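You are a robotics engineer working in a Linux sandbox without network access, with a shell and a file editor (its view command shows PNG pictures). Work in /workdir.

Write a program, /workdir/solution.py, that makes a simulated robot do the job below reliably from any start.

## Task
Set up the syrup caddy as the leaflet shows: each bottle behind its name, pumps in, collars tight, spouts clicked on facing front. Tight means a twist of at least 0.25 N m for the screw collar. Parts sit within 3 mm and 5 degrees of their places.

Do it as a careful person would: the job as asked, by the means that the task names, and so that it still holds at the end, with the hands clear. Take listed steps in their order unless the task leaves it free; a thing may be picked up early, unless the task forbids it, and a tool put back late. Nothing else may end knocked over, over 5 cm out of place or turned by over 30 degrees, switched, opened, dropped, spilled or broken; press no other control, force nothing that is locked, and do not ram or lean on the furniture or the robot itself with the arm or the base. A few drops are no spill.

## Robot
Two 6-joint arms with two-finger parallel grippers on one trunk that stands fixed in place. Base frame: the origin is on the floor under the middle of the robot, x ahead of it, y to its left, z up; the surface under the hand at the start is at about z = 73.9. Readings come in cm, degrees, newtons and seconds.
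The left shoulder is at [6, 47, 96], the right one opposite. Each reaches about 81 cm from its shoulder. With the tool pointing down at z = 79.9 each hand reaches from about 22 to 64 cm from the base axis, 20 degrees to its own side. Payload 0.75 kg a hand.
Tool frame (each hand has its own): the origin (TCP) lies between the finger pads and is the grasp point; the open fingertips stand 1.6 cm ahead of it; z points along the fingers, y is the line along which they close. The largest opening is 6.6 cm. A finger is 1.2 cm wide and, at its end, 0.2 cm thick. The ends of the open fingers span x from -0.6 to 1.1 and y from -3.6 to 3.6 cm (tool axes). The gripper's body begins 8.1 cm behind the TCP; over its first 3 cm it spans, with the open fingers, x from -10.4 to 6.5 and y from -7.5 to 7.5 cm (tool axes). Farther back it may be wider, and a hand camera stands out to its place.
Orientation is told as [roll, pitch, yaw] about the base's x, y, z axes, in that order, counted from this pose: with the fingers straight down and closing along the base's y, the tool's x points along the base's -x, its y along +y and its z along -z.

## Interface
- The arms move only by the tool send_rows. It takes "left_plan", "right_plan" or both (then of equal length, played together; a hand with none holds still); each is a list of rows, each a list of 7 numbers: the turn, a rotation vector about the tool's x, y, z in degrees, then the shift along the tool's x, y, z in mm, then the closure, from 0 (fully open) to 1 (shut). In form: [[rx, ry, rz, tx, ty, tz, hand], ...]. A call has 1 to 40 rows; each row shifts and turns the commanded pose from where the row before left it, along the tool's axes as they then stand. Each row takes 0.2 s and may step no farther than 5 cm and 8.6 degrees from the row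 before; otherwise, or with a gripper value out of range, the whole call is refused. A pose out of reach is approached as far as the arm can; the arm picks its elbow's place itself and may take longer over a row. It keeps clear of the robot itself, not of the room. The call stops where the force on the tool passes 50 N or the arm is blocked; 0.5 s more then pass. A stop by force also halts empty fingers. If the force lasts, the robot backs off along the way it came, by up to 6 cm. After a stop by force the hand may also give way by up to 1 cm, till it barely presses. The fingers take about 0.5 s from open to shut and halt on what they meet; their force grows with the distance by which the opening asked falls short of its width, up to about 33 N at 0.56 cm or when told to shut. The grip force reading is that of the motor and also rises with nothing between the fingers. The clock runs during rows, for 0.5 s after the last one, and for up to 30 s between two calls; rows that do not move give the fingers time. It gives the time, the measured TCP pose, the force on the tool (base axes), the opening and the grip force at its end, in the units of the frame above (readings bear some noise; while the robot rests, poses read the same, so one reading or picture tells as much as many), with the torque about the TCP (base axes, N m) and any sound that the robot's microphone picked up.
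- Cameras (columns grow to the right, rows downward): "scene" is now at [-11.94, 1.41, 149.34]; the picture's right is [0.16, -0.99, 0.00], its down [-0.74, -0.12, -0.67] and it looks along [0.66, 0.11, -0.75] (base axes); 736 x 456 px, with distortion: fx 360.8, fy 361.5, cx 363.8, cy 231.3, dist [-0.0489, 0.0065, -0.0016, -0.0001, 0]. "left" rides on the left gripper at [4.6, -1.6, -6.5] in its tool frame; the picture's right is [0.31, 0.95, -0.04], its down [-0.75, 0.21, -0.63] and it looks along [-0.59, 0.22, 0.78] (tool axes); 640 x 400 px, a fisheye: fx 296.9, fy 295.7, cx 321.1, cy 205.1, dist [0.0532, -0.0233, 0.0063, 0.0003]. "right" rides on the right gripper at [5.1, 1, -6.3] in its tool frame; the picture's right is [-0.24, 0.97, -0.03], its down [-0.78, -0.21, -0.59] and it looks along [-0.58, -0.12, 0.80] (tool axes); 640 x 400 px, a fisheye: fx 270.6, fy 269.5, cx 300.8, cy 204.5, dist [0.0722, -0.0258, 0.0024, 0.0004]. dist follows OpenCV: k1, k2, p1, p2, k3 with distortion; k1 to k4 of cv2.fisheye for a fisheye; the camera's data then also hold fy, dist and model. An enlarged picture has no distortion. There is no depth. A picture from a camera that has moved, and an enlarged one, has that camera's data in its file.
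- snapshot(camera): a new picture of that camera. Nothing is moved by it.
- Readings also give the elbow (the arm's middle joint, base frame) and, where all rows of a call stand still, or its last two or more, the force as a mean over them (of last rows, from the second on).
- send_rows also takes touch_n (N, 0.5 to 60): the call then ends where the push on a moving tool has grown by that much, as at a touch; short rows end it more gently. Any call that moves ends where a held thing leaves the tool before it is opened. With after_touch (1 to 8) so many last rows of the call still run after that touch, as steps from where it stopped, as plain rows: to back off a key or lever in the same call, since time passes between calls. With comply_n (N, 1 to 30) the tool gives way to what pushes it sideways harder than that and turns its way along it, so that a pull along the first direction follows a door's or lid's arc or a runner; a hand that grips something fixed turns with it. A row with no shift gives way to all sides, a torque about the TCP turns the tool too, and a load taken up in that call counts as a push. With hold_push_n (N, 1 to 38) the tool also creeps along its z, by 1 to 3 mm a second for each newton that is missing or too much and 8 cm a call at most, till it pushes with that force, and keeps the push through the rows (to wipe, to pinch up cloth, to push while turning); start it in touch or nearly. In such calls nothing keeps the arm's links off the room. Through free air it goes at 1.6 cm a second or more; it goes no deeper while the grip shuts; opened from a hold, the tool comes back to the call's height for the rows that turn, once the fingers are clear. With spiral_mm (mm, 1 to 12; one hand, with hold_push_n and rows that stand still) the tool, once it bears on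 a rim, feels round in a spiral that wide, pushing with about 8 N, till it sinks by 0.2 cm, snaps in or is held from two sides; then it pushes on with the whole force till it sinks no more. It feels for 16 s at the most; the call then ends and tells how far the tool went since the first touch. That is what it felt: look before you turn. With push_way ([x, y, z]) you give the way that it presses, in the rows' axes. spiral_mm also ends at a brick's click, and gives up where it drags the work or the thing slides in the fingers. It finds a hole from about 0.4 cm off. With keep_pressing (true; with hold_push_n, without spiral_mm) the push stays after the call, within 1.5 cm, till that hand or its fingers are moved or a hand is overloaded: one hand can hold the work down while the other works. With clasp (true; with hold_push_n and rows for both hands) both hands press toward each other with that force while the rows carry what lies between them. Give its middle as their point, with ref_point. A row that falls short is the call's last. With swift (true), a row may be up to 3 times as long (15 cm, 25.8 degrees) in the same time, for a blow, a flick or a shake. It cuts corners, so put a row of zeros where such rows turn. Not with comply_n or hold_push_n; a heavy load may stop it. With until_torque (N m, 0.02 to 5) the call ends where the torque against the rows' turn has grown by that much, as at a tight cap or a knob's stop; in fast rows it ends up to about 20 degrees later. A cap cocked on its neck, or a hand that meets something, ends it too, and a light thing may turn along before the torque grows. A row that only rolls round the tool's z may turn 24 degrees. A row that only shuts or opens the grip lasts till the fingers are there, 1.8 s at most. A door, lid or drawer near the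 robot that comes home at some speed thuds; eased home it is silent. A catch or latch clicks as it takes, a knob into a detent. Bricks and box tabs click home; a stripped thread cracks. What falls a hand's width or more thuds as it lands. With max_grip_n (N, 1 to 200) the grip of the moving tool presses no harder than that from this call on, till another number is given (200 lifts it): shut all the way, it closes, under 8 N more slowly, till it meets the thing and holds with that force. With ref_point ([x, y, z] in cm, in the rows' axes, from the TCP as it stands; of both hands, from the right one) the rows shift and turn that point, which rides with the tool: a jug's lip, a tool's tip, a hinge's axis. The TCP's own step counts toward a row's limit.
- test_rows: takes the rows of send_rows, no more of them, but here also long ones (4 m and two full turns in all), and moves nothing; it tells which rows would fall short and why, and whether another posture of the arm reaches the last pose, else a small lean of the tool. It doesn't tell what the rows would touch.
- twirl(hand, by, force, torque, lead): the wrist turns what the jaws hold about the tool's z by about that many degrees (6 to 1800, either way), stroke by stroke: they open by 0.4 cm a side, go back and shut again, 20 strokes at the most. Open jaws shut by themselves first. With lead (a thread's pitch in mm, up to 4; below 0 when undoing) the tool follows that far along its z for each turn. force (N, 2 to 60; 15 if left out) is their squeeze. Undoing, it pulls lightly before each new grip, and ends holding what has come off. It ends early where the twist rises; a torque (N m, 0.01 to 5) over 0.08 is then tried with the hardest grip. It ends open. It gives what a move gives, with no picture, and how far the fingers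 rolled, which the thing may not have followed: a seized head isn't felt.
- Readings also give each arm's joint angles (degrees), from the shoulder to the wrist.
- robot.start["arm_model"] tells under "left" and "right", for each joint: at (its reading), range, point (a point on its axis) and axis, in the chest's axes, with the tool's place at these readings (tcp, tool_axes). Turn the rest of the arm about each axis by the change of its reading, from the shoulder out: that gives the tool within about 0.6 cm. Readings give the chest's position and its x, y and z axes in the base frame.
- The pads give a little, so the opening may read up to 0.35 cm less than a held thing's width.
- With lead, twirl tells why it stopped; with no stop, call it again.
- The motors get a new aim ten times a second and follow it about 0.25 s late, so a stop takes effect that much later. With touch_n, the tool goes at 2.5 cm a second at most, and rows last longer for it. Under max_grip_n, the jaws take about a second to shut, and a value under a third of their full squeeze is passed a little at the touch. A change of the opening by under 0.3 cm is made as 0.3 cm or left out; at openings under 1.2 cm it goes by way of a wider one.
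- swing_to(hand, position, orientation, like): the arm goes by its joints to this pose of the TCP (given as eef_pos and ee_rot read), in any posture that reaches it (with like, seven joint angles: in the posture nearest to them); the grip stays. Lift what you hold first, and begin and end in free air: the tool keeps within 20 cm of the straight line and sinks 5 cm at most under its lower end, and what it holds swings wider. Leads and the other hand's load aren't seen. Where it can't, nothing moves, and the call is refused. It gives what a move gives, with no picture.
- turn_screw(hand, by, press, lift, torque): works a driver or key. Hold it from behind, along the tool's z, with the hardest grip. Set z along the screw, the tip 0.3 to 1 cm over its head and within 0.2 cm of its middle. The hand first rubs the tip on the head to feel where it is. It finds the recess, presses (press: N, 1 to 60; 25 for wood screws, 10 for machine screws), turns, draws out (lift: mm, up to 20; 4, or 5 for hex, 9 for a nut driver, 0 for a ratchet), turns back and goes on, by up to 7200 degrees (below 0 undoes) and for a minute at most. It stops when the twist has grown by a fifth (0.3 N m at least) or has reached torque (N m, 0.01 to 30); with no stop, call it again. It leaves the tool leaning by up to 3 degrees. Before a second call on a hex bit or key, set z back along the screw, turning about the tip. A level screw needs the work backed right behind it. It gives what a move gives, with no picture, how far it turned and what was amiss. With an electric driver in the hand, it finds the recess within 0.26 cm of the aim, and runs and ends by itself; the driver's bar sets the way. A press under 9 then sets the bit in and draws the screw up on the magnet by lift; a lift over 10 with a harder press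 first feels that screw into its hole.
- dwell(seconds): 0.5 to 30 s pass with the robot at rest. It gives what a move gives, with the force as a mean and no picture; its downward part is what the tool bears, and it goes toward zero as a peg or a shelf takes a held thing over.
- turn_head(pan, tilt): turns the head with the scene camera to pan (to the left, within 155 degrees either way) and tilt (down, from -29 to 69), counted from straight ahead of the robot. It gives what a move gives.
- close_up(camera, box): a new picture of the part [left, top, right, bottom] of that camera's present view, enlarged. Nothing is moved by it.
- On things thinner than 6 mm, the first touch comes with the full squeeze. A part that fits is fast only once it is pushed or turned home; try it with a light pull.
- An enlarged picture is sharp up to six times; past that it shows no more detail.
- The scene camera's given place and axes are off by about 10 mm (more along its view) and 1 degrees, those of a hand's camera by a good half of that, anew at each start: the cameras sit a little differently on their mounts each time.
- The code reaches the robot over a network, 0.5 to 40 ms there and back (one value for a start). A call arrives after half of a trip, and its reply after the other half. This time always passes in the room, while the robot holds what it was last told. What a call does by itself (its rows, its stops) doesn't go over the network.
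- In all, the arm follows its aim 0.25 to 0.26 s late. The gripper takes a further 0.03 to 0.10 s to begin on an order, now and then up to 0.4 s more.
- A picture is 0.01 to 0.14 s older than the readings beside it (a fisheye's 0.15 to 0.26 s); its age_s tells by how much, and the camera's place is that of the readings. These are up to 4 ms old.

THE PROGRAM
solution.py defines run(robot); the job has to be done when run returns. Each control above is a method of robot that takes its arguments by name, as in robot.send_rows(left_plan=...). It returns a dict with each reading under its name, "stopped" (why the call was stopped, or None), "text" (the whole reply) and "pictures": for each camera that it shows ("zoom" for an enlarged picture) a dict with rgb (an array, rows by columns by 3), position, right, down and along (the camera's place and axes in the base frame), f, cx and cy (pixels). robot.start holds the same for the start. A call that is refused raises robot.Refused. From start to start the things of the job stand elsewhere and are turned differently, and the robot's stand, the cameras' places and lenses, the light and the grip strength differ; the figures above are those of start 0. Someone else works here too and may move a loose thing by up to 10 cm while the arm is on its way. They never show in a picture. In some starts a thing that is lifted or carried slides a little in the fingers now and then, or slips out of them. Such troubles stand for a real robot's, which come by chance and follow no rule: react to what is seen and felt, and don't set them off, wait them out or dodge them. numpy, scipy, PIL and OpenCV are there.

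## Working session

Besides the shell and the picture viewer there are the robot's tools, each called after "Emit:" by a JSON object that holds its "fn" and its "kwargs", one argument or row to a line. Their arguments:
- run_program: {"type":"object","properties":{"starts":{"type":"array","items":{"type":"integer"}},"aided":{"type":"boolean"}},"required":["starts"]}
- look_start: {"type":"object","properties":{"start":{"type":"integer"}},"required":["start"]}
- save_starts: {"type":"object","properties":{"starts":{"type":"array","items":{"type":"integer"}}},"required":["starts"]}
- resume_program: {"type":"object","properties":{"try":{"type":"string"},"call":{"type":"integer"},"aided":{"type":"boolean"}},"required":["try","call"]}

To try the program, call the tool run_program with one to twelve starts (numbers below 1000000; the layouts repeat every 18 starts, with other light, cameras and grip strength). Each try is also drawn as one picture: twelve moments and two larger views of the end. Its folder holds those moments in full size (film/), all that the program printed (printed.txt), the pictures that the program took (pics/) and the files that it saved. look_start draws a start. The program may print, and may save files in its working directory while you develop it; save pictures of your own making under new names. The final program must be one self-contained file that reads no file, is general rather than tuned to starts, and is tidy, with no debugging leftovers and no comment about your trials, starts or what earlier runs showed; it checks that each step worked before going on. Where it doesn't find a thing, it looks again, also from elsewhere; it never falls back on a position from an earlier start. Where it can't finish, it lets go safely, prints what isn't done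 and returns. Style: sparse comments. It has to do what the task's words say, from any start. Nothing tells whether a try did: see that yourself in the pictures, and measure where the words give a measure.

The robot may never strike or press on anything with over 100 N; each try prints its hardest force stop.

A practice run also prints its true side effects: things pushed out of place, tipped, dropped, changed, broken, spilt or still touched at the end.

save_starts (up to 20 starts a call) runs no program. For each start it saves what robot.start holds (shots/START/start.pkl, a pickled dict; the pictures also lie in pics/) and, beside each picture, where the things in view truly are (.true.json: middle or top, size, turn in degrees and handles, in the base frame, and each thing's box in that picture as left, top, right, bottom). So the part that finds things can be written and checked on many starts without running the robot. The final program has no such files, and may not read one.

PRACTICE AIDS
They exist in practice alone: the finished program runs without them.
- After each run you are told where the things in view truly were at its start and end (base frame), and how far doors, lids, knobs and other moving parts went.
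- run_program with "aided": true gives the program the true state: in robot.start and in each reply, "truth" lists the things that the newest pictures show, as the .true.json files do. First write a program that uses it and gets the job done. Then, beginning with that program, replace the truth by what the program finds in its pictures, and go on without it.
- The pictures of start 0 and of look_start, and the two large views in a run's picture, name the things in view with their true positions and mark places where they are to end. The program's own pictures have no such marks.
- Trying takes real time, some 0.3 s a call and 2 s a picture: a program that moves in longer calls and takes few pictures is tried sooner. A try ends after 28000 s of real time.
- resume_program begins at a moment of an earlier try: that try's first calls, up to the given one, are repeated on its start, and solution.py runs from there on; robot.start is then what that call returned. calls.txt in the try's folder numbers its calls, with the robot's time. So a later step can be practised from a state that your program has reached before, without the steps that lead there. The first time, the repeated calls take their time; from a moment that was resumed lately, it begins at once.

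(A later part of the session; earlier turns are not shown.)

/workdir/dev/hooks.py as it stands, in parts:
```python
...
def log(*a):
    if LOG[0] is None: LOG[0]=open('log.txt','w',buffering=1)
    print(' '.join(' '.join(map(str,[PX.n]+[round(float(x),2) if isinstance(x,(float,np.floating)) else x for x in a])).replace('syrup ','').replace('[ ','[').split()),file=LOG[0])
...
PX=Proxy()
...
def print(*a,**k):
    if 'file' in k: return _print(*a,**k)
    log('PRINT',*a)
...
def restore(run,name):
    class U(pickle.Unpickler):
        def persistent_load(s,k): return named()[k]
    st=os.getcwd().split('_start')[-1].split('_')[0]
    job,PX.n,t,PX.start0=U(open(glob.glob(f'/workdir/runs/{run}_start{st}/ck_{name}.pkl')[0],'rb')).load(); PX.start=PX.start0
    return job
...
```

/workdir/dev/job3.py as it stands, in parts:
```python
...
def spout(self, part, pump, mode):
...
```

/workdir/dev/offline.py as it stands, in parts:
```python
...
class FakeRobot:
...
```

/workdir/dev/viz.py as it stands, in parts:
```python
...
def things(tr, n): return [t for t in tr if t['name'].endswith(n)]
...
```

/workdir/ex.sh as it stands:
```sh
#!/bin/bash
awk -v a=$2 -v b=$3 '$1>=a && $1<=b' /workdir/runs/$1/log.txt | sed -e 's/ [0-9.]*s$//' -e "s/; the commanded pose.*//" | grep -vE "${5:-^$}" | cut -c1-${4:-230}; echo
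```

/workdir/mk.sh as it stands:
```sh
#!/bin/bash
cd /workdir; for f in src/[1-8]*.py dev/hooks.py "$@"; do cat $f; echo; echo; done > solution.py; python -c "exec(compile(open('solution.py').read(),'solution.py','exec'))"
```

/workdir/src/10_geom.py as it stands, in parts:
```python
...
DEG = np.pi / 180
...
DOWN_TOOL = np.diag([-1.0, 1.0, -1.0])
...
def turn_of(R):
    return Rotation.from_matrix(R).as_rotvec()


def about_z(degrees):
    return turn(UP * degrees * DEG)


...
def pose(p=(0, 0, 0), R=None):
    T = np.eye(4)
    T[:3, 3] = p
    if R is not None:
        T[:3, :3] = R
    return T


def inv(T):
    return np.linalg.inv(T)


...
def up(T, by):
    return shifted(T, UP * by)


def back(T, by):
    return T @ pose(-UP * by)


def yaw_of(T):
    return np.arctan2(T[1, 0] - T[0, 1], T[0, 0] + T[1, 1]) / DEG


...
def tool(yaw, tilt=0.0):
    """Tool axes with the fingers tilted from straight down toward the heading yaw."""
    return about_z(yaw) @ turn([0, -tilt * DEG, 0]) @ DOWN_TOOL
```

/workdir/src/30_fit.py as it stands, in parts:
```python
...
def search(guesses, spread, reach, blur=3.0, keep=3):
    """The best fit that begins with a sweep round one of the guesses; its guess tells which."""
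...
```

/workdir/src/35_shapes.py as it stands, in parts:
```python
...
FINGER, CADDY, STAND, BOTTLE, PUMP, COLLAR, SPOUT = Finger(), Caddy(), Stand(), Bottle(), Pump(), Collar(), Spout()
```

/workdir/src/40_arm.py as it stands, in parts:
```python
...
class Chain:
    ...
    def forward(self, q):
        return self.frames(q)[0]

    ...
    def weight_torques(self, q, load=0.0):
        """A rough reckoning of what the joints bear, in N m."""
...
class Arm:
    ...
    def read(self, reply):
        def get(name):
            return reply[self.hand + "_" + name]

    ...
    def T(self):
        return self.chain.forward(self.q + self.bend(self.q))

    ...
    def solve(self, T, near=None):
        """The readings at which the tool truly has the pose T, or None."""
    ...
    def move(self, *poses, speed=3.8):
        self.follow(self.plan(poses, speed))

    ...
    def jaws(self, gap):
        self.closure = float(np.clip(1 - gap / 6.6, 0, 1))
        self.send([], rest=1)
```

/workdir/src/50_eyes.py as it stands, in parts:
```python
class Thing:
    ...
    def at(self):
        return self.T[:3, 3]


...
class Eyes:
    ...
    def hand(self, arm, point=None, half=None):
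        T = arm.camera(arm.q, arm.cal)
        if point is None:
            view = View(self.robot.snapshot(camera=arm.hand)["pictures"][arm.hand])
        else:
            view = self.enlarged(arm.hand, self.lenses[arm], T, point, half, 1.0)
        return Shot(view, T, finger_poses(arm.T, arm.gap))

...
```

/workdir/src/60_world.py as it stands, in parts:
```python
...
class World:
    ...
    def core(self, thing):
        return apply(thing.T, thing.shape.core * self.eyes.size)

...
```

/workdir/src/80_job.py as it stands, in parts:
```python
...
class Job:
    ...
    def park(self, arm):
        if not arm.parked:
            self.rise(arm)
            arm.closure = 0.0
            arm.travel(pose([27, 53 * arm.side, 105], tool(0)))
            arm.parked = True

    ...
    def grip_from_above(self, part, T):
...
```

```bash
cd /workdir && python - <<'E'
import glob,re
for d in sorted(glob.glob('runs/02[03]_start*')):
    L=open(d+'/log.txt').read().split('\n'); size=[l.split()[2] for l in L if ' calibrate ' in l][-1]
    for i,l in enumerate(L):
        if 'CHECKPOINT pump1' in l: break
        if re.search(r'PUT_ON [01]',l):
            ch=[x for x in L[:i] if ' choose ' in x][-1]
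            se=next((x for x in L[i:i+9] if ' settle ' in x),''); gl=next((x for x in L[i:i+9] if ' glide ' in x),'')
            print(d[5:],size,l.split()[-1],' '.join(ch.split()[3:6]),re.search(r'\[.*\]',ch).group(0),se[4:32],gl[10:45])
E
```

```text
020_start10 1.01 0 left slant 35.0 [30.65 -14.67 74.62]  [[3 -7 -11] [9 8 5] [-6 12 -1] [1 -
020_start10 1.01 0 left slant 35.0 [30.65 -14.67 74.62] settle [0.06 -0.04 -0.16] 0. [[1 -8 10] [-2 -5 -25] [7 -1 -12] [
020_start10 1.01 1 left slant 25.0 [30.71 -6.78 74.62] settle [-0.01 -0. -0.14] 0.0 [[1 0 -18] [-4 -2 -9] [2 0 -6] [0 9
020_start11 1.07 0 left slant 35.0 [30.27 -14.58 75.44] settle [0.11 -0.01 0.04] 0.0 [[9 4 -17] [-8 10 -44] [-10 -2 1] [
020_start11 1.07 1 left slant 25.0 [30.2 -6.23 75.44] settle [-0.03 -0.03 -0.14] 0 [[-1 -3 -5] [5 -2 -2] [-17 -4 -8] [
020_start12 0.94 1 left slant 25.0 [30.43 -6.99 75.82] settle [0.03 0.02 0.02] 0.0s [[19 -2 -13] [0 3 0] [-8 3 11] [-3 
020_start12 0.94 0 left slant 35.0 [30.46 -14.38 75.82] settle [0.01 -0.02 -0.18] 0. [[-6 -6 -23] [18 0 17] [-1 8 -12] [
020_start13 0.99 0 left slant 25.0 [30.44 -14.17 75.72] settle [0.02 -0.02 0.07] 0.0 [[10 -9 40] [8 0 -61] [1 -2 29] [-4
020_start13 0.99 1 left slant 25.0 [30.33 -6.42 75.72] settle [-0. -0.01 -0.01] 0.0 [[2 -11 -13] [-1 -1 5] [2 -4 0] [2 
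020_start14 0.99 1 left slant 25.0 [30.53 -6.89 75.42] settle [-0.01 -0.15 0.04] 0. [[-2 -9 -16] [-4 -4 -18] [0 1 2] [4
020_start14 0.99 0 left slant 35.0 [30.54 -14.61 75.42] settle [0.03 -0.06 0.06] 0.0 [[1 -11 16] [-6 10 -34] [-4 -3 -5] 
020_start16 1.0 0 left slant 25.0 [30.06 -14.12 75.32] settle [0.02 -0.09 0.04] 0.0 [[6 -3 -39] [-8 -2 -19] [5 6 37] [1
020_start16 1.0 1 left slant 25.0 [29.81 -6.31 75.32] settle [0.05 0. -0.08] 0.0s [[-6 -9 -5] [-1 -1 -7] [2 -2 -5] [9
020_start17 0.96 1 left slant 25.0 [31.6 -7.38 74.76] settle [0.09 0.01 -0.01] 0.0 [[9 3 -53] [-8 -4 8] [3 5 8] [-3 -9
020_start17 0.96 0 left slant 35.0 [31.29 -14.91 74.76] settle [0.03 -0.02 -0.05] 0. [[-10 11 -29] [5 -13 -5] [-6 2 3] [
020_start9 1.06 1 left slant 25.0 [31.1 -6.91 74.33] settle [-0.02 0.06 -0.12] 0. [[0 9 -29] [-3 11 -15] [10 -13 -7] 
020_start9 1.06 0 left slant 35.0 [31.04 -15.22 74.33] settle [0.07 -0.07 -0.04] 0. [[-2 15 -66] [3 -7 24] [4 -7 10] [-
023_start101 1.07 0 left slant 35.0 [30.3 -14.99 75.38]  
023_start101 1.07 0 left slant 35.0 [30.3 -14.99 75.38] settle [-0.03 -0.15 -0.09] 0 [[-4 -4 -19] [-9 6 -16] [-4 -5 -24]
023_start101 1.07 1 left slant 25.0 [30.64 -6.61 75.38]  
023_start102 0.95 1 left slant 25.0 [30.31 -6.77 75.63] settle [-0.05 -0.07 0.06] 0. [[-3 -2 -18] [7 5 8] [-3 -3 -2] [8 
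023_start102 0.95 0 left slant 25.0 [30.48 -14.18 75.63]  
023_start102 0.95 0 left slant 45.0 [30.48 -14.18 75.63] settle [-0.02 -0.06 -0.01] 0 [[6 6 -32] [15 -2 39] [1 6 -10] [5 
023_start103 0.99 0 left slant 35.0 [30.99 -14.23 75.63]  
023_start103 0.99 0 left slant 35.0 [30.99 -14.23 75.63] settle [-0.06 -0.05 -0.12] 0 [[-1 -12 -35] [6 -10 -3] [-11 4 -7]
023_start103 0.99 1 left slant 25.0 [30.98 -6.48 75.63] settle [0.06 -0.06 -0.2 ] 0. [[8 -4 10] [-6 3 -18] [2 2 -27] [0 
023_start104 0.99 1 left slant 25.0 [31.06 -6.9 75.42] settle [-0.02 -0.13 -0.03] 0 [[5 -6 -15] [-8 12 -7] [4 -21 -8] [
023_start104 0.99 0 left slant 35.0 [30.98 -14.61 75.42] settle [0.04 0.02 -0.37] 0.0 [[11 -4 -19] [2 18 -23] [9 2 1] [-2
023_start105 1.05 0 left slant 35.0 [31.96 -14.92 75.67] settle [-0.02 -0.04 -0.07] 0 [[-2 -1 -25] [9 -5 6] [-10 11 -26] 
023_start105 1.05 1 left slant 25.0 [32.08 -6.71 75.67] settle [0.06 -0.13 0.01] 0.0 [[-6 2 -23] [8 10 -26] [14 -8 42] [
023_start106 1.0 0 left slant 35.0 [30.74 -14.7 75.33]  
023_start106 1.0 1 left slant 25.0 [30.84 -6.85 75.33] settle [-0.02 0.08 -0.01] 0. [[1 -2 8] [-5 3 -4] [2 2 -26] [2 -6
023_start106 1.0 0 left slant 35.0 [30.74 -14.7 75.33] settle [-0.01 0.01 -0.03] 0. [[5 -3 7] [9 -8 10] [4 10 4] [5 2 -
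023_start107 0.97 1 left slant 25.0 [30.76 -7.13 74.68] settle [0.07 -0.15 -0.09] 0. [[5 -3 -12] [-13 -8 -1] [1 20 0] [-
023_start107 0.97 0 left slant 35.0 [30.66 -14.68 74.68] settle [0.02 0.01 -0.14] 0.0 [[17 -1 -30] [-17 -9 30] [0 12 -18]
023_start108 1.06 0 left slant 35.0 [30.94 -14.99 74.82]  
023_start108 1.06 1 left slant 25.0 [30.98 -6.67 74.82] settle [-0.01 0.01 -0.28] 0. [[5 3 -27] [1 6 -4] [-1 4 -8] [-4 3
023_start109 1.04 0 left slant 35.0 [30.41 -14.85 74.76] settle [0.04 -0.06 0.01] 0.0 [[5 -8 10] [1 11 -34] [12 2 25] [1 
023_start109 1.04 1 left slant 25.0 [30.45 -6.75 74.76] settle [0.05 -0.12 0.09] 0.0 [[0 -17 -20] [3 -7 11] [1 6 -8] [-6
```

```bash
cd /workdir && cat dev/load.py; cat > t4.py <<'E'
exec(open('dev/offline.py').read())
job=Job(FakeRobot(0)); a=job.left
for d in (54,57,60,62,64,67):
    out=[]
    for sl in (0,12,25,35,45):
        p=a.chain.shoulder+about_z(-60)[:,0]*d; p[2]=88
        q=a.solve(pose(p,tool(-60,sl))); out.append(None if q is None else round(a.chain.weight_torques(q,0.3)[1],2))
    print(d,out)
E
python t4.py; ./ex.sh 020_start10 140 260 200 | grep -vE "glide|jaws|settle" | head -40
```

```text
import pickle, glob, time, sys, os, json
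for f in sorted(glob.glob('/workdir/src/[1-8]*.py'))+['/workdir/dev/viz.py']: exec(compile(open(f).read(),f,'exec'))
54 [np.float64(10.16), np.float64(9.58), np.float64(9.01), np.float64(8.66), None]
57 [np.float64(10.81), np.float64(10.21), np.float64(9.64), np.float64(9.28), None]
60 [None, np.float64(10.85), np.float64(10.27), np.float64(9.89), np.float64(9.6)]
62 [None, np.float64(11.3), np.float64(10.68), np.float64(10.3), np.float64(10.0)]
64 [None, None, np.float64(11.11), np.float64(10.71), np.float64(10.41)]
67 [None, None, np.float64(11.76), np.float64(11.33), np.float64(11.01)]
140 confirm bottle True [52.9 22.86 74.15] yaw 10.8 lean 0.4 | true [53.5 22.4 74.5] yaw 100 tilt 0 140
140 scan bottle 3 of 3 rests 1 pic 137
142 confirm pump True [62.5 -36.47 85.21] yaw -0.0 lean 0.5 | true [63.2 -36.9 85.05] yaw 51 tilt 0 142
143 confirm pump True [60.93 -30.64 85.21] yaw -0.0 lean 0.4 | true [61.7 -31. 85.05] yaw -81 tilt 0 143
144 confirm pump True [59.37 -24.82 85.19] yaw -0.0 lean 0.4 | true [60.1 -25.2 85.05] yaw -130 tilt 0 144
144 scan pump 3 of 3 rests 1 pic 141
146 confirm collar True [53.09 -24.87 74.58] yaw -0.0 lean 0.2 | true [53.7 -25.1 74.5] yaw -60 tilt 0 146
147 confirm collar True [56.43 -29.72 74.61] yaw -0.0 lean 0.1 | true [57. -30. 74.5] yaw -12 tilt 0 147
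148 confirm collar True [57.63 -37.41 74.6 ] yaw -0.0 lean 0.1 | true [58.2 -37.7 74.5] yaw -114 tilt 0 148
148 scan collar 3 of 3 rests 1 pic 145
150 confirm spout True [50.44 -40.5 74.33] yaw 41.1 lean 1.3 | true [50.75 -40.7 74.5 ] yaw 41 tilt 0 150
151 confirm spout True [45.79 -33.09 74.42] yaw -58.8 lean 1.9 | true [46.34 -33.18 74.5 ] yaw -60 tilt 0 151
152 confirm spout True [45.92 -28.66 74.31] yaw 15.2 lean 1.2 | true [46.33 -28.79 74.5 ] yaw 15 tilt 0 152
152 scan spout 3 of 3 rests 1 pic 149
153 syrup_colour [98.41 30.12 27.69]
154 syrup_colour [60.77 38.2 25.91]
155 syrup_colour [46.54 81.68 28.43]
156 name_colours [46.11 28.29 26.09] [44.53 96.09 34.29] [100.85 25.37 37.88]
156 CHECKPOINT bottle1
156 ADD_PART bottle 1 t 226.0
157 see caddy_shift caddy 1 [157] sc 0.78 seen 1.00 x [-0.01 -0. 0. ] [0. 0. 0.] [30.7 -6.78 73.65] yaw -0.4 lean 0.0 | true [31.3 -6.9 73.7] yaw -1 tilt 0
158 refresh 3 lost []
159 syrup_colour [60.91 38.37 26.76]
159 choose 0.89 left slant 35.0 pick 34.72 place 35.0 [30.65 -14.67 74.62] yaw -0.4 lean 0.0
159 TAKE
163 see take bottle 1 [163] sc 0.75 seen 0.74 x [-0.01 -0.17 0.15] [0.1 -0.1 0.4] [50.4 15.88 74.36] yaw 78.3 lean 0.3 | true [51.1 15.8 74.5] yaw -102 tilt 0
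170 see see_held bottle 1 [170] sc 0.62 seen 0.68 x [0.04 0. -0.01] [0. 0.2 0.3] [50.42 15.88 77.11] yaw 77.6 lean 0.2 | true [51.1 15.7 77.2] yaw -103 tilt 0
170 PUT_ON 0
170 route 18 [[50, 16, 91], [46, 10, 93], [41, 2, 93], [36, -6, 93], [31, -14, 93]]
172 see see_held bottle 1 [172] sc 0.59 seen 0.70 x [0.19 -0.01 0.26] [1.8 -0.3 2.6] [30.34 -14.73 80.03] yaw -3.5 lean 0.4 | true [31. -14.8 80.1] yaw 176 tilt 0
172 see put_on caddy 1 [172] sc 0.00 seen 0.00 x [0. 0. 0.] [0. 0. 0.] [30.71 -6.78 73.65] yaw -0.4 lean 0.0 | true [31.3 -6.9 73.7] yaw -1 tilt 0
172 PRINT add_part: the seat of the bottle is not where it was seen
173 SET_DOWN
173 route 18 [[32, -12, 97], [37, -4, 97], [42, 4, 97], [48, 12, 97], [50, 16, 92]]
175 see see_held bottle 1 [175] sc 0.63 seen 0.68 x [0. 0.01 0.01] [0. -0. -0.1] [50.52 15.79 78.08] yaw 78.2 lean 0.4 | true [51.2 15.7 78.2] yaw -102 tilt 0
182 lower True [0.07 0.03 0. ] [-0.1 1.4 1.9]
188 ADD_PART bottle 1 t 295.9
189 see caddy_shift caddy 1 [189] sc 0.78 seen 1.00 x [-0.01 -0. 0. ] [0. 0. 0.] [30.7 -6.78 73.65] yaw -0.4 lean 0.0 | true [31.3 -6.9 73.7] yaw -1 tilt 0
190 refresh 2 lost []
192 confirm bottle True [50.59 16.06 74.2 ] yaw -11.5 lean 0.5 | true [51.3 15.8 74.5] yaw -102 tilt 0 192
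```

```bash
cd /workdir && ./ex.sh 023_start103 700 830 210 'glide|refresh' | head -70
```

```text
700 see caddy_shift caddy 4 [700] sc 0.69 seen 0.60 x [-0.01 -0. 0. ] [0. 0. -0.] [30.97 -6.49 74.68] yaw 0.0 lean 0.0 | true [30.3 -6.8 74.8] yaw -1 tilt 0
701 choose 0.84 right slant 0.0 pick 1.58 place 0.0 [30.8 -14.29 89.58] yaw -179.9 lean 0.0
701 TAKE
705 see take spout 1 [705] sc 0.74 seen 1.00 x [-0.04 0.1 0.23] [-0. -0.2 -0.1] [51.12 -29.94 75.58] yaw 34.9 lean 1.4 | true [50.26 -30.64 75.6 ] yaw 34 tilt 0
710 settle [0.02 0.01 0.03]
711 jaws 0 2.58
713 see see_held spout 1 [713] sc 0.69 seen 0.84 x [0. 0.01 -0.02] [-1.4 0.4 -1.6] [51.18 -29.93 78.62] yaw 36.6 lean 1.3 | true [50.29 -30.68 78.6 ] yaw 36 tilt 0
713 PUT_ON 0
713 route 14 [[50, -29, 83], [46, -22, 89], [41, -16, 94], [33, -14, 96]]
715 see see_held spout 1 [715] sc 0.68 seen 0.84 x [-0.01 0. 0.01] [-0.3 0.1 -0.2] [30.89 -14.22 92.57] yaw -179.7 lean 0.3 | true [30.3 -14.63 92.6 ] yaw 179 tilt 2
715 see put_on collar 2 [715] sc 0.61 seen 0.39 x [-0.01 0.04 0.01] [0. 0. 0.] [30.8 -14.25 86.2 ] yaw -179.9 lean 0.2 | true [30.2 -14.7 86.1] yaw 101 tilt 0
716 settle [0.03 -0.03 0.04]
721 send_rows {'heard': 'snap'}
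721 lower True [0. -0.01 0.03] [-0.9 -1.8 5.8]
723 jaws 4.8 4.79
725 see seated spout 1 [725] sc 0.69 seen 1.00 x [-0.01 0.07 0.07] [-0. 0.1 -0.3] [30.79 -14.18 89.65] yaw 179.8 lean 0.1 | true [30.2 -14.63 89.7 ] yaw 179 tilt 0
725 FACE_FRONT 0
728 see face_front spout 1 [728] sc 0.69 seen 1.00 x [0.01 0.01 0.01] [0. 0. -0.] [30.8 -14.17 89.66] yaw 179.7 lean 0.0 | true [30.2 -14.63 89.7 ] yaw 179 tilt 0
728 FACE_FRONT 1
731 see face_front spout 1 [731] sc 0.68 seen 1.00 x [-0.04 0.05 -0.01] [0. 0. -0.3] [30.92 -6.39 89.61] yaw 168.3 lean 0.0 | true [30.37 -6.81 89.7 ] yaw 168 tilt 0
736 settle [0.03 0.01 0.01]
737 jaws 0 2.65
740 jaws 5 5.04
744 see face_front spout 1 [744] sc 0.66 seen 1.00 x [0. -0.03 -0.04] [0. 0. 7.4] [30.93 -6.42 89.57] yaw 172.5 lean 0.0 | true [30.39 -6.81 89.7 ] yaw 172 tilt 0
751 settle [-0.07 -0.07 0.04]
752 jaws 0 2.65
755 jaws 5 5.04
759 see face_front spout 1 [759] sc 0.65 seen 1.00 x [0.03 0.01 -0. ] [0. 0. 7.5] [30.95 -6.41 89.57] yaw 172.6 lean 0.0 | true [30.39 -6.81 89.7 ] yaw 172 tilt 0
763 settle [-0.07 -0.02 0.02]
764 jaws 0 2.65
767 jaws 5 5.04
771 see face_front spout 1 [771] sc 0.65 seen 1.00 x [-0.05 0.01 -0.01] [0. 0. 7.7] [30.9 -6.41 89.56] yaw 172.8 lean 0.0 | true [30.39 -6.81 89.7 ] yaw 172 tilt 0
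777 settle [0.03 0.03 0.1 ]
778 jaws 0 2.65
781 jaws 5 5.04
782 PRINT face_front: the spout does not click on facing front
784 FACE_FRONT 1
785 see caddy_shift caddy 4 [785] sc 0.71 seen 0.60 x [-0.01 -0.02 0. ] [0. 0. -0.] [30.97 -6.5 74.68] yaw 0.1 lean 0.0 | true [30.3 -6.8 74.8] yaw -1 tilt 0
788 see face_front spout 1 [788] sc 0.66 seen 1.00 x [0. -0. 0.01] [0. 0. 7.8] [30.91 -6.41 89.57] yaw 172.9 lean 0.0 | true [30.39 -6.81 89.7 ] yaw 172 tilt 0
792 settle [0.01 0.04 0.07]
793 jaws 0 2.65
796 jaws 5 5.04
800 see face_front spout 1 [800] sc 0.65 seen 1.00 x [0. 0.01 0.01] [0. 0. 7.9] [30.91 -6.4 89.58] yaw 173.0 lean 0.0 | true [30.39 -6.81 89.7 ] yaw 172 tilt 0
805 settle [-0. -0.01 -0.08]
806 jaws 0 2.65
809 jaws 5 5.04
813 see face_front spout 1 [813] sc 0.64 seen 1.00 x [-0.01 0.01 -0. ] [0. 0. -6.8] [30.9 -6.39 89.58] yaw 173.2 lean 0.0 | true [30.39 -6.81 89.7 ] yaw 172 tilt 0
817 settle [0.03 0.01 -0.07]
818 jaws 0 2.65
821 jaws 5 5.04
825 see face_front spout 1 [825] sc 0.66 seen 1.00 x [0.02 -0.02 -0.02] [0. 0. -6.8] [30.92 -6.41 89.56] yaw 173.2 lean 0.0 | true [30.39 -6.81 89.7 ] yaw 172 tilt 0
829 settle [-0.01 -0.01 -0.07]
830 jaws 0 2.65
```

```bash
cd /workdir && ./ex.sh 023_start103 600 700 210 'refresh|confirm|scan|settle' | tail -32; ./ex.sh 023_start107 780 910 210 'refresh|confirm|scan|settle|glide|jaws|TAKE|route' | head -60
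```

```text
659 see see_held spout 1 [659] sc 0.53 seen 0.53 x [-0.07 0.05 0.05] [-0.1 12. 1.4] [50.67 -24.64 78.55] yaw 3.6 lean 1.2 | true [49.8 -25.3 78.6] yaw 4 tilt 0
659 PUT_ON 1
659 route 15 [[50, -23, 83], [46, -16, 88], [42, -10, 93], [35, -6, 96]]
660 PRINT FORCED SLIP spout [46.59 -18.02 83.77] yaw 49.0 lean 0.8
661 send_rows {'heard': 'thud'}
661 jaws 3.58 3.59
663 jaws 0 0.0
664 PRINT now [([47.0, -17.1, 75.8], 20), ([51.5, -29.8, 76.9], 0), ([28.9, 0.9, 91.0], 0)]
664 PRINT add_part: the held thing left the tool
666 jaws 1.6 1.6
670 ADD_PART spout 2 t 1192.2
671 see caddy_shift caddy 4 [671] sc 0.70 seen 0.60 x [-0.01 -0.01 0. ] [0. 0. -0.1] [30.97 -6.49 74.68] yaw 0.0 lean 0.0 | true [30.3 -6.8 74.8] yaw -1 tilt 0
674 choose 0.72 right slant 12.0 pick 20.31 place 12.0 [30.89 -6.49 89.58] yaw -179.9 lean 0.0
674 TAKE
678 see take spout 1 [678] sc 0.64 seen 1.00 x [0.02 0.02 0.07] [0.1 -0.8 0.6] [46.67 -17.92 74.94] yaw 48.8 lean 19.0 | true [46.02 -18.23 73.5 ] yaw 49 tilt 20
682 glide [[-3 -14 3] [2 -1 -4] [3 -2 4]]
683 jaws 0 2.58
685 see see_held spout 1 [685] sc 0.58 seen 0.49 x [-0.21 -0.01 -0.03] [-0.1 3.5 0.1] [46.88 -17.89 78.11] yaw 48.2 lean 19.9 | true [46.4 -18.2 76.6] yaw 37 tilt 20
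685 PUT_ON 1
685 route 12 [[46, -16, 83], [43, -10, 90], [38, -7, 96]]
687 see see_held spout 1 [687] sc 0.51 seen 0.53 x [0.01 0. -0.01] [0.1 -0. 0.5] [30.81 -6.39 92.58] yaw 179.6 lean 0.3 | true [30.16 -6.74 92.6 ] yaw 167 tilt 1
687 see see_held spout 1 [687] sc 0.34 seen 0.62 x [0.5 0.06 -0.88] [-1.6 -5.7 -1. ] [30.47 -6.03 93.83] yaw -178.8 lean 41.8 | true [30.16 -6.74 92.6 ] yaw 167 tilt 1
687 see put_on collar 2 [687] sc 0.54 seen 0.49 x [0.04 -0.04 0. ] [0. 0. 0.] [30.94 -6.52 86.1 ] yaw -179.9 lean 0.5 | true [30.3 -6.8 86.1] yaw -145 tilt 0
693 send_rows {'heard': 'snap'}
693 glide [[-2 -1 -6] [-4 -7 -5] [-3 2 12] [7 10 -2] [6 2 24]]
693 lower True [0.06 0.04 0.04] [-0.9 -1.9 5.2]
695 jaws 4.8 4.79
697 see seated spout 1 [697] sc 0.63 seen 0.96 x [0.02 0.09 0.04] [-0.1 -0.1 3.5] [30.96 -6.44 89.63] yaw 168.6 lean 0.1 | true [30.37 -6.81 89.7 ] yaw 168 tilt 0
697 CHECKPOINT spout3
697 ADD_PART spout 3 t 1231.4
700 see caddy_shift caddy 4 [700] sc 0.69 seen 0.60 x [-0.01 -0. 0. ] [0. 0. -0.] [30.97 -6.49 74.68] yaw 0.0 lean 0.0 | true [30.3 -6.8 74.8] yaw -1 tilt 0

780 see see_held spout 1 [780] sc 0.57 seen 0.56 x [0. 0. -0.01] [-0.5 -0.1 -1.3] [30.73 0.38 91.31] yaw -179.5 lean 0.5 | true [30.83 0.7 91.5 ] yaw 172 tilt 1
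780 see put_on collar 2 [780] sc 0.64 seen 0.47 x [0.03 0.08 0. ] [0. 0. -0.] [30.77 0.47 84.74] yaw 179.2 lean 0.5 | true [30.9 0.9 84.8] yaw -15 tilt 0
786 lower True [0.02 0.06 -0.03] [-0.4 -1.9 2.6]
787 press 12 [2.2 4. 11.5] [-0.17 0.03 0.03] [30.76 0.54 91.13]
788 press 19 [-0.2 -0.9 15.5] [0.03 0. -0.06] [30.75 0.52 91.12]
789 send_rows {'heard': 'snap'}
789 press 26 [1.2 3.3 23.3] [-0.16 0.08 0.09] [30.74 0.52 91.02]
793 see seated spout 1 [793] sc 0.75 seen 0.92 x [-0.03 0.15 -0.16] [-0.1 -0. -8.9] [30.73 0.63 88.11] yaw 170.3 lean 0.1 | true [30.83 0.85 88.4 ] yaw 170 tilt 0
793 CHECKPOINT spout2
793 ADD_PART spout 2 t 1335.8
796 see caddy_shift caddy 4 [796] sc 0.68 seen 0.60 x [0.02 0.06 0. ] [0. 0. -0.1] [30.78 -7.08 73.76] yaw -0.9 lean 0.0 | true [30.8 -6.7 73.7] yaw 0 tilt 0
797 choose 0.81 right slant 0.0 pick 1.73 place 0.0 [30.68 -6.97 88.27] yaw 179.2 lean 0.0
801 see take spout 1 [801] sc 0.72 seen 1.00 x [-0.01 -0.04 0.18] [-0.1 -0.1 -0.4] [50.07 -26.57 74.56] yaw 27.4 lean 1.6 | true [50.32 -26.08 74.5 ] yaw 28 tilt 0
808 see see_held spout 1 [808] sc 0.64 seen 0.85 x [0.03 0.05 0.01] [-1.3 0.1 -1.6] [50.27 -26.48 77.51] yaw 29.1 lean 1.1 | true [50.53 -26. 77.4 ] yaw 29 tilt 0
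808 PUT_ON 1
810 see see_held spout 1 [810] sc 0.73 seen 0.85 x [-0.01 0. 0.02] [-0.5 -0.2 -0.3] [30.71 -6.96 91.12] yaw 179.4 lean 0.5 | true [30.85 -6.7 91.2 ] yaw -180 tilt 1
810 see put_on collar 2 [810] sc 0.55 seen 0.41 x [-0.06 0.01 0.02] [0. 0. 0.] [30.64 -6.95 84.84] yaw 179.2 lean 1.1 | true [30.8 -6.7 84.8] yaw 124 tilt 0
816 lower True [0.02 0.06 0.02] [0.1 0.5 5.2]
817 press 12 [0.6 0.2 13.3] [-0.21 0.22 0. ] [30.83 -6.73 91.23]
818 press 19 [-0.1 -1.5 17.7] [-0.18 0.16 0. ] [30.84 -6.74 91.21]
819 press 26 [-0.4 -0.2 20.9] [-0.12 0.11 0.02] [30.84 -6.74 91.19]
820 press 32 [-0.7 -0.8 24.3] [0.03 0.07 0.02] [30.83 -6.76 91.16]
821 send_rows {'heard': 'snap'}
821 press 38 [0.9 0. 29.1] [-0.09 0.17 -0.01] [30.82 -6.78 91.11]
825 see seated spout 1 [825] sc 0.66 seen 1.00 x [-0.02 0.02 -0.06] [0. 0. -0.1] [30.6 -6.94 88.22] yaw 179.2 lean 0.0 | true [30.75 -6.7 88.4 ] yaw -180 tilt 0
825 CHECKPOINT spout3
825 ADD_PART spout 3 t 1387.7
828 see caddy_shift caddy 4 [828] sc 0.66 seen 0.60 x [0.02 0.06 0. ] [0. 0. -0.1] [30.79 -7.07 73.76] yaw -0.9 lean 0.0 | true [30.8 -6.7 73.7] yaw 0 tilt 0
829 choose 0.91 right slant 0.0 pick 1.87 place 0.0 [30.56 -14.58 88.27] yaw 179.2 lean 0.0
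833 see take spout 1 [833] sc 0.49 seen 1.00 x [0.01 -0. 0.2 ] [-0.2 -0. 0.1] [51.4 -33.46 74.58] yaw 81.3 lean 1.7 | true [51.76 -33.04 74.5 ] yaw 68 tilt 0
841 see see_held spout 1 [841] sc 0.38 seen 0.82 x [-0.02 0.07 0.04] [-0.3 -0.7 0.9] [51.65 -33.45 77.52] yaw 80.6 lean 1.1 | true [51.96 -33.04 77.5 ] yaw 68 tilt 0
841 see see_held spout 1 [841] sc 0.39 seen 0.79 x [-0.43 -0.02 0.32] [-0.7 5.1 4.4] [51.55 -33.32 77.34] yaw 77.1 lean 18.8 | true [51.96 -33.04 77.5 ] yaw 68 tilt 0
841 PUT_ON 0
843 see see_held spout 1 [843] sc 0.43 seen 0.83 x [-0.01 0. 0.01] [-0.1 0. 0.4] [30.51 -14.68 91.27] yaw 178.9 lean 0.1 | true [30.71 -14.43 91.3 ] yaw 167 tilt 1
843 see see_held spout 1 [843] sc 0.42 seen 0.84 x [-0.02 -0.01 -0.01] [-0.2 -7.3 5.6] [30.38 -14.72 91.3 ] yaw 173.6 lean 4.6 | true [30.71 -14.43 91.3 ] yaw 167 tilt 1
843 see put_on collar 2 [843] sc 0.63 seen 0.21 x [0.01 -0.02 -0.01] [0. 0. -0.] [30.58 -14.6 84.97] yaw 179.3 lean 0.6 | true [30.8 -14.3 84.8] yaw -10 tilt 0
849 lower True [0.07 0.03 0.11] [-3.6 -5.2 3.9]
850 press 12 [-0.8 -1. 8.9] [-0.14 0.11 0.02] [30.93 -14.41 91.37]
851 press 19 [1.4 1.7 17.1] [-0.15 0.21 -0.01] [30.93 -14.43 91.34]
852 press 26 [0.8 0.7 24.1] [-0.02 -0.01 0.02] [30.93 -14.44 91.33]
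853 send_rows {'heard': 'snap'}
853 press 32 [4. 4.4 27.3] [-0.13 0.31 -0.01] [30.89 -14.47 91.23]
857 see seated spout 1 [857] sc 0.67 seen 1.00 x [0.04 0.01 0.07] [0. 0. 2.] [30.61 -14.59 88.34] yaw 166.2 lean 0.0 | true [30.81 -14.33 88.4 ] yaw 167 tilt 0
857 FACE_FRONT 0
860 see face_front spout 1 [860] sc 0.69 seen 1.00 x [-0.04 -0.02 0.01] [0. 0. -0.1] [30.57 -14.61 88.35] yaw 166.0 lean 0.0 | true [30.81 -14.33 88.4 ] yaw 167 tilt 0
872 see face_front spout 1 [872] sc 0.68 seen 1.00 x [0.09 0.03 -0.02] [0. 0. 6.5] [30.66 -14.58 88.34] yaw 170.7 lean 0.0 | true [30.83 -14.33 88.4 ] yaw 171 tilt 0
884 see face_front spout 1 [884] sc 0.70 seen 1.00 x [-0.02 -0.02 -0.01] [0. 0. 6.5] [30.64 -14.6 88.33] yaw 170.8 lean 0.0 | true [30.83 -14.33 88.4 ] yaw 171 tilt 0
897 see face_front spout 1 [897] sc 0.71 seen 1.00 x [0.03 0.03 0.01] [0. 0. 7.] [30.67 -14.56 88.33] yaw 171.2 lean 0.0 | true [30.83 -14.3 88.4 ] yaw 172 tilt 0
906 PRINT face_front: the spout does not click on facing front
908 FACE_FRONT 0
909 see caddy_shift caddy 4 [909] sc 0.64 seen 0.60 x [0.05 0.06 0. ] [0. 0. 0.1] [30.82 -7.07 73.76] yaw -0.7 lean 0.0 | true [30.8 -6.7 73.7] yaw 0 tilt 0
```

```bash
cd /workdir && grep CHECKPOINT runs/023_start103/log.txt | tail -2; cat > dev/main6.py <<'E'
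def main(robot):
    job=restore('023','end'); arm=job.right; k=1; spout=job.stacks[k][3]; eyes=job.eyes
    def st(tag):
        eyes.hand(arm, job.world.core(spout), 8)
        near=lambda n:[t.get('yaw') for t in things(PX.truth,n) if 'centre' in t and abs(t['centre'][1]-spout.at[1])<3]
        log(tag,'tool yaw',yaw_of(arm.T[:3,:3]@DOWN_TOOL),'aim',arm.aim[5]/DEG,'q',arm.q[5]/DEG,'M',arm.moment[2],near('spout'),near('syrup pump'),near('collar'),near('bottle'))
    R=tool(180); grip=spout.T @ pose(SPOUT.core * eyes.size - R @ SPOUT.pad, R)
    job.grip_from_above(spout,grip); st('open'); arm.jaws(0); st('shut')
    for a in (2,4,6,8,10,12,14,16,18,14,10,6,2,-2,-6,-10):
        arm.move(pose(spout.at, about_z(a)) @ pose(-spout.at)@grip,speed=1); st(a)
    arm.jaws(5); st('open')
E
./mk.sh dev/main6.py
```

```text
697 CHECKPOINT spout3
889 CHECKPOINT end
```

Emit:
{"fn": "resume_program", "kwargs": {
  "try": "023_start103",
  "call": 889,
  "aided": true
}}

```text
start 103: the program ran to its end; ended at 1607 s after 43 calls; force stops 0; side effects: the hand isn't clear of syrups spout0; picture: runs/025_start103/film.png
truly, at the start (base frame, cm): syrup caddy middle [52.1, -4.2, 77.3], turned -97.0 degrees; rose syrup bottle middle [54.6, 16.7, 81.3], turned 101.0 degrees; syrup pump middle [64.4, -25.0, 82.8], turned 65.0 degrees; palm sugar syrup bottle middle [50.8, 24.1, 81.3], turned -117.0 degrees; syrup pump middle [63.9, -30.9, 82.8], turned -143.0 degrees; melon syrup bottle middle [50.4, 32.2, 81.3], turned -114.0 degrees; syrup pump middle [63.4, -36.9, 82.8], turned 49.0 degrees; screw collar middle [59.5, -24.5, 76.4], turned 21.0 degrees; pump spout middle [51.2, -25.3, 76.9], turned 94.0 degrees; screw collar middle [57.9, -29.3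, 76.4], turned 130.0 degrees; pump spout middle [51.4, -29.9, 76.9], turned 124.0 degrees; screw collar middle [57.8, -35.5, 76.4], turned 119.0 degrees; pump spout middle [48.3, -36.2, 76.9], turned -133.0 degrees; bottle board middle [52.6, 24.0, 75.4], turned -80.0 degrees
truly, at the end (base frame, cm): syrup caddy middle [30.3, -6.8, 77.3], turned -91.0 degrees; rose syrup bottle middle [30.4, 0.9, 81.6], turned 88.0 degrees; syrup pump middle [30.2, -14.6, 84.2], turned 103.0 degrees; palm sugar syrup bottle middle [30.3, -6.8, 81.6], turned 177.0 degrees; syrup pump middle [30.4, -6.8, 84.2], turned -106.0 degrees; melon syrup bottle middle [30.2, -14.7, 81.6], turned 179.0 degrees; syrup pump middle [30.4, 0.9, 84.2], turned 106.0 degrees; screw collar middle [30.2, -14.7, 87.0], turned 102.0 degrees; pump spout middle [28.9, -6.5, 91.0], turned -101.0 degrees; screw collar middle [30.4, 0.9, 87.0], turned 171.0 degrees; pump spout middle [28.7, -14.6, 91.0], turned -91.0 degrees; screw collar middle [30.3, -6.8, 87.0], turned -145.0 degrees; pump spout middle [28.9, 0.9, 91.0], turned -90.0 degrees; napkin middle [47.8, 50.7, 76.7], its own corners [[48.1, 48.9, 74.8], [52.6, 41.8, 75.9], [50.3, 40.0, 74.8], [36.6, 58.5, 74.9]], 31% lying open; pump stand middle [57.4, -30.3, 80.4], turned -95.0 degrees; bottle board middle [52.6, 24.0, 75.4], turned -80.0 degrees
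```

```bash
cd /workdir && ./ex.sh 025_start103 880 999 200
```

```text
895 glide [[-3 -8 -2] [2 -7 -3] [6 0 4]]
895 settle [0.06 0. 0.04]
896 open tool yaw 0.14 aim 59.97 q 59.99 M 0.02 [-97.0] [-102.0] [-140.0] [-178.0]
897 jaws 0 2.62
898 shut tool yaw 0.04 aim 59.97 q 60.09 M 0.05 [-97.0] [-102.0] [-140.0] [-178.0]
900 2 tool yaw 0.55 aim 58.03 q 59.5 M -0.24 [-96.0] [-102.0] [-140.0] [-178.0]
902 4 tool yaw 1.55 aim 56.04 q 58.63 M -0.4 [-96.0] [-102.0] [-140.0] [-178.0]
904 6 tool yaw 3.75 aim 54.05 q 56.35 M -0.3 [-96.0] [-102.0] [-140.0] [-178.0]
906 8 tool yaw 6.15 aim 52.06 q 53.94 M -0.29 [-96.0] [-102.0] [-140.0] [-178.0]
908 10 tool yaw 7.95 aim 50.07 q 52.15 M -0.31 [-96.0] [-102.0] [-140.0] [-178.0]
910 12 tool yaw 9.25 aim 48.07 q 50.85 M -0.44 [-96.0] [-101.0] [-140.0] [-178.0]
912 14 tool yaw 10.75 aim 46.08 q 49.36 M -0.55 [-96.0] [-101.0] [-140.0] [-178.0]
914 16 tool yaw 12.35 aim 44.09 q 47.75 M -0.56 [-95.0] [-101.0] [-140.0] [-178.0]
916 18 tool yaw 13.74 aim 42.1 q 46.27 M -0.64 [-95.0] [-101.0] [-140.0] [-178.0]
918 14 tool yaw 13.24 aim 46.08 q 46.9 M -0.25 [-96.0] [-101.0] [-140.0] [-178.0]
920 10 tool yaw 10.35 aim 50.19 q 49.88 M 0.02 [-98.0] [-103.0] [-142.0] [179.0]
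922 6 tool yaw 7.85 aim 54.17 q 52.29 M 0.21 [-101.0] [-106.0] [-145.0] [177.0]
924 2 tool yaw 4.85 aim 58.15 q 55.43 M 0.44 [-101.0] [-106.0] [-145.0] [177.0]
926 -2 tool yaw 1.95 aim 62.14 q 58.4 M 0.54 [-102.0] [-106.0] [-145.0] [177.0]
928 -6 tool yaw -1.25 aim 66.13 q 61.6 M 0.68 [-102.0] [-106.0] [-145.0] [177.0]
930 -10 tool yaw -6.36 aim 70.12 q 66.67 M 0.54 [-102.0] [-106.0] [-145.0] [177.0]
931 jaws 5 5.04
932 open tool yaw -9.56 aim 70.12 q 69.8 M 0.03 [-101.0] [-106.0] [-145.0] [177.0]
932 END real 83.94 cpu 1.83
```

```bash
cd /workdir && python dev/ov.py 023_start103 3 0.6 678 685 687r && cp pics/a.png pics/b.png && python dev/ov.py 023_start107 3 0.6 780 833 841r && python -c "
import cv2,numpy as np
a,b=cv2.imread('pics/a.png'),cv2.imread('pics/b.png'); w=min(a.shape[1],b.shape[1]); cv2.imwrite('pics/a.png',np.vstack([b[:,:w],a[:,:w]]))"; cat dev/bench.py t3.py
```

```text
# replays recorded fits offline
exec(open('/workdir/dev/load.py').read())
exec(open('/workdir/dev/hooks.py').read()); Eyes.measure=_measure; print=_print
import functools
@functools.lru_cache(None)
def files(run):
    calls=[int(l.split()[0]) for l in open(f'/workdir/runs/{run}/calls.txt') if 'snapshot' in l or 'close_up' in l]
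    fs=sorted([f for f in glob.glob(f'/workdir/runs/{run}/pics/*.png') if not f.split('/')[-1].startswith('000')],key=lambda f:int(f.split('/')[-1].split('_')[0]))
    return dict(zip(calls[::-1],fs[::-1]))
def load_view(run,n):
    f=files(run)[n]; pic=json.load(open(f[:-3]+'json')); pic['rgb']=cv2.imread(f)[...,::-1]; return View(pic)
def records(runs,caller,name):
    for d in sorted(sum([glob.glob(f'/workdir/runs/{r}_start*') for r in runs],[])):
        run=d.split('/')[-1]
        for b in pickle.load(open(d+'/bench.pkl','rb')):
            c,size,ths,shots,a,k,truth=loads(b)
            if c==caller and ths[0].shape.name==name:
                for s in shots: s.view=load_view(run,s.n)
                e=Eyes(None,None); e.size=size
                yield run,e,ths,shots,list(a),k,truth
def draw(e,ths,shot,fit,screens=(),k=1.0,tag=''):
    v=shot.view; im=cv2.resize(v.rgb[...,::-1].astype(np.uint8),None,fx=k,fy=k,interpolation=cv2.INTER_AREA)
    S=[(v,t.shape,shot.back@fit.move@t.T@scaled(e.size),1) for t in ths]+[(v,FINGER,shot.back@F,0) for F in shot.fingers]+[(v,t.shape,shot.back@t.T@scaled(e.size),0) for t in screens if t not in ths]
    pts=[]
    for o in outlines(S,5):
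        off,good=o.match(np.zeros(len(o.uv)),1.0); pts.append(o.uv*k)
        for (x,y),g in zip(o.uv,good): cv2.circle(im,(int(((x+.5)*k-.5)*16),int(((y+.5)*k-.5)*16)),16,(0,255,255) if g>.2 else (255,0,255),-1,cv2.LINE_AA,4)
    return im,np.vstack(pts)
exec(open('/workdir/dev/bench.py').read())
def ev(tag,c,name):
    X=[]
    for run,e,ths,shots,a,k,truth in records(['020'],c,name):
        if len(a)>4: continue
        f=e.measure(ths,shots,*a,**k); t=min(truth,key=lambda t:norm(true_pose(t)[:3,3]-f.T[:3,3]))
        X.append([f.score,*f.x[:3],*f.x[3:5]/DEG,lean_of(f.T)-t['tilt'],f.T[2,3]-true_pose(t)[2,3],t['tilt']])
        if abs(X[-1][6])>2 or t['tilt']>2: print('  ',run,shots[0].n,np.array(X[-1]))
    X=np.array(X); print(tag,c,len(X),'min',X[:,0].min().round(2),'mean',X.mean(0),'sd',X.std(0))
for TUBE_END in (-9.8,-9.95,-10.1): ev(TUBE_END,'see_held','pump')
for n in ('bottle','collar','spout'): ev(n,'see_held',n)
```

View /workdir/pics/a.png

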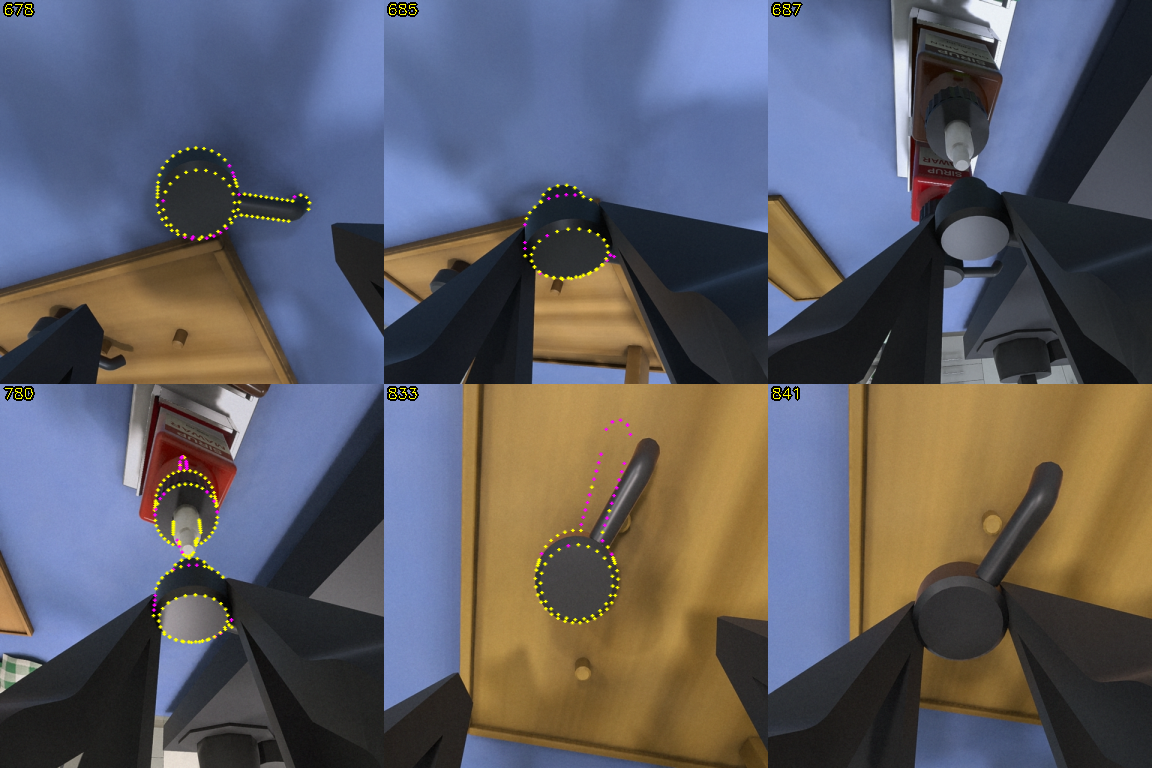

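```bash
cd /workdir && ./ex.sh 023_start101 262 290 420 'refresh|settle|glide|jaws|colour' | head -14; ./ex.sh 023_start105 366 392 420 'refresh|settle|glide|jaws|colour' | head -16; grep -h "out of reach" runs/0[12]*/log.txt | grep send_rows | cut -d' ' -f2- | cut -c1-260 | sort | uniq -c | sort -rn | head -8
```

```text
265 see seated bottle 1 [265] sc 0.66 seen 0.84 x [0.11 -0.07 -0.1 ] [-0.1 0.1 0.4] [31.06 1.68 75.27] yaw 178.1 lean 0.2 | true [30.8 1.7 75.6] yaw 89 tilt 0
265 CHECKPOINT bottle3
265 ADD_PART bottle 3 t 424.6
269 see caddy_shift caddy 3 [269] sc 0.68 seen 0.88 x [-0.04 0.01 0. ] [0. 0. -0.] [30.6 -6.6 74.35] yaw -2.3 lean 0.0 | true [30.3 -6.6 74.5] yaw -3 tilt 0
271 choose 0.21 left slant 45.0 pick 45.68 place 45.0 [30.64 -6.61 75.38] yaw -2.3 lean 0.0
271 TAKE
274 send_rows {'left hand out of reach, approached as far as the arm can': "row 9 (row 9: the arm would meet the robot's body; short by 0.9 cm and 0.0 degrees)"}
275 PRINT add_part: the left arm was stopped: out of reach
278 ADD_PART bottle 3 t 450.3
279 see caddy_shift caddy 3 [279] sc 0.68 seen 0.88 x [-0.04 0.01 0. ] [0. 0. -0.] [30.6 -6.6 74.35] yaw -2.3 lean 0.0 | true [30.3 -6.6 74.5] yaw -3 tilt 0
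281 choose 0.21 left slant 45.0 pick 45.71 place 45.0 [30.64 -6.61 75.38] yaw -2.3 lean 0.0
281 TAKE
284 send_rows {'left hand out of reach, approached as far as the arm can': "row 9 (row 9: the arm would meet the robot's body; short by 0.7 cm and 0.0 degrees)"}
285 PRINT add_part: the left arm was stopped: out of reach
366 lower True [-0.08 -0.07 0.03] [-3.5 -1.3 4.6]
373 see caddy_shift caddy 4 [373] sc 0.69 seen 0.74 x [-0.01 0.01 0. ] [0. 0. -0.2] [32.07 -6.71 74.66] yaw -0.9 lean 0.0 | true [32. -7. 74.7] yaw -1 tilt 0
375 scan pump 0 of 1 rests 1 pic 375
376 confirm pump True [29.36 -34.31 76.26] yaw -152.2 lean 83.2 | true [32.5 -33.2 83.42] yaw 124 tilt 84 376
376 scan pump 1 of 1 rests 1 pic 375
376 choose 0.06 right slant 60.0 pick 36.38 place 60.0 [32.07 -14.96 88.04] yaw 99.2 lean 0.0
376 TAKE
379 send_rows {'right hand out of reach, approached as far as the arm can': "row 6 (row 6: the arm would meet the robot's body; short by 1.8 cm and 0.0 degrees)"}
380 PRINT add_part: the right arm was stopped: out of reach
383 ADD_PART pump 3 t 594.1
384 see caddy_shift caddy 4 [384] sc 0.69 seen 0.74 x [-0.01 0.01 0. ] [0. 0. -0.2] [32.07 -6.71 74.66] yaw -0.9 lean 0.0 | true [32. -7. 74.7] yaw -1 tilt 0
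386 choose 0.06 right slant 60.0 pick 36.25 place 60.0 [32.07 -14.96 88.04] yaw 99.2 lean 0.0
386 TAKE
389 send_rows {'right hand out of reach, approached as far as the arm can': "row 6 (row 6: the arm would meet the robot's body; short by 1.7 cm and 0.0 degrees)"}
390 PRINT add_part: the right arm was stopped: out of reach

      4 send_rows {'left hand out of reach, approached as far as the arm can': "row 9 (row 9: the arm would meet the robot's body; short by 0.8 cm and 0.0 degrees)"}
      3 send_rows {'right hand out of reach, approached as far as the arm can': "row 6 (row 6: the arm would meet the robot's body; short by 1.7 cm and 0.0 degrees)"}
      2 send_rows {'right hand out of reach, approached as far as the arm can': "row 6 (row 6: the arm would meet the robot's body; short by 1.8 cm and 0.0 degrees)"}
      2 send_rows {'right hand out of reach, approached as far as the arm can': "row 6 (row 6: the arm would meet the robot's body; short by 1.6 cm and 0.0 degrees)"}
      2 send_rows {'left hand out of reach, approached as far as the arm can': "row 9 (row 9: the arm would meet the robot's body; short by 0.9 cm and 0.0 degrees)"}
      2 send_rows {'left hand out of reach, approached as far as the arm can': "row 9 (row 9: the arm would meet the robot's body; short by 0.7 cm and 0.0 degrees)"}
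      1 send_rows {'right hand out of reach, approached as far as the arm can': "row 8 (row 8: the arm would meet the robot's body; short by 1.0 cm and 2.0 degrees)"}
      1 send_rows {'right hand out of reach, approached as far as the arm can': "row 8 (row 8: the arm would meet the robot's body; short by 0.6 cm and 1.0 degrees)"}
```

```bash
cd /workdir && cat > dev/main6.py <<'E'
def main(robot):
    job=Job(robot)
    for a in job.arms: job.park(a)
    arm=job.right
    def test(*poses):
        qs=[arm.solve(T) for T in poses]
        if any(q is None for q in qs): return None
        F=[arm.chain.forward(q) for q in [*np.linspace(arm.aim,qs[0],7),*qs[1:]]]
        rows=[[*map(float,turn_of(M[:3,:3])/DEG),*map(float,M[:3,3]*10),0.0] for M in (inv(a)@b for a,b in zip(F,F[1:]))]
        t0=time.time(); r=robot.r.test_rows(right_plan=rows); return {k:v for k,v in r.items() if k not in('truth','pictures') and not k.startswith(('left_','right_'))},time.time()-t0
    for p,yaw,tilt in [((29,-34,77),28,36),((29,-34,77),28,20),((34,-34,77),28,36),((34,-34,77),28,45),((31,-15,88),0,35),((31,-15,88),52,45),((31,-7,88),-20,45),((22,-7,77),0,0),((22,-7,77),180,0),((19,-25,77),0,0),((19,-25,77),180,0)]:
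        T=pose(p,tool(yaw,tilt)); q=arm.solve(back(T,5)); log(p,yaw,tilt,None if q is None else (q/DEG).round(),test(up(back(T,5),12),back(T,5),T))
E
./mk.sh dev/main6.py
```

```text
(no output)
```

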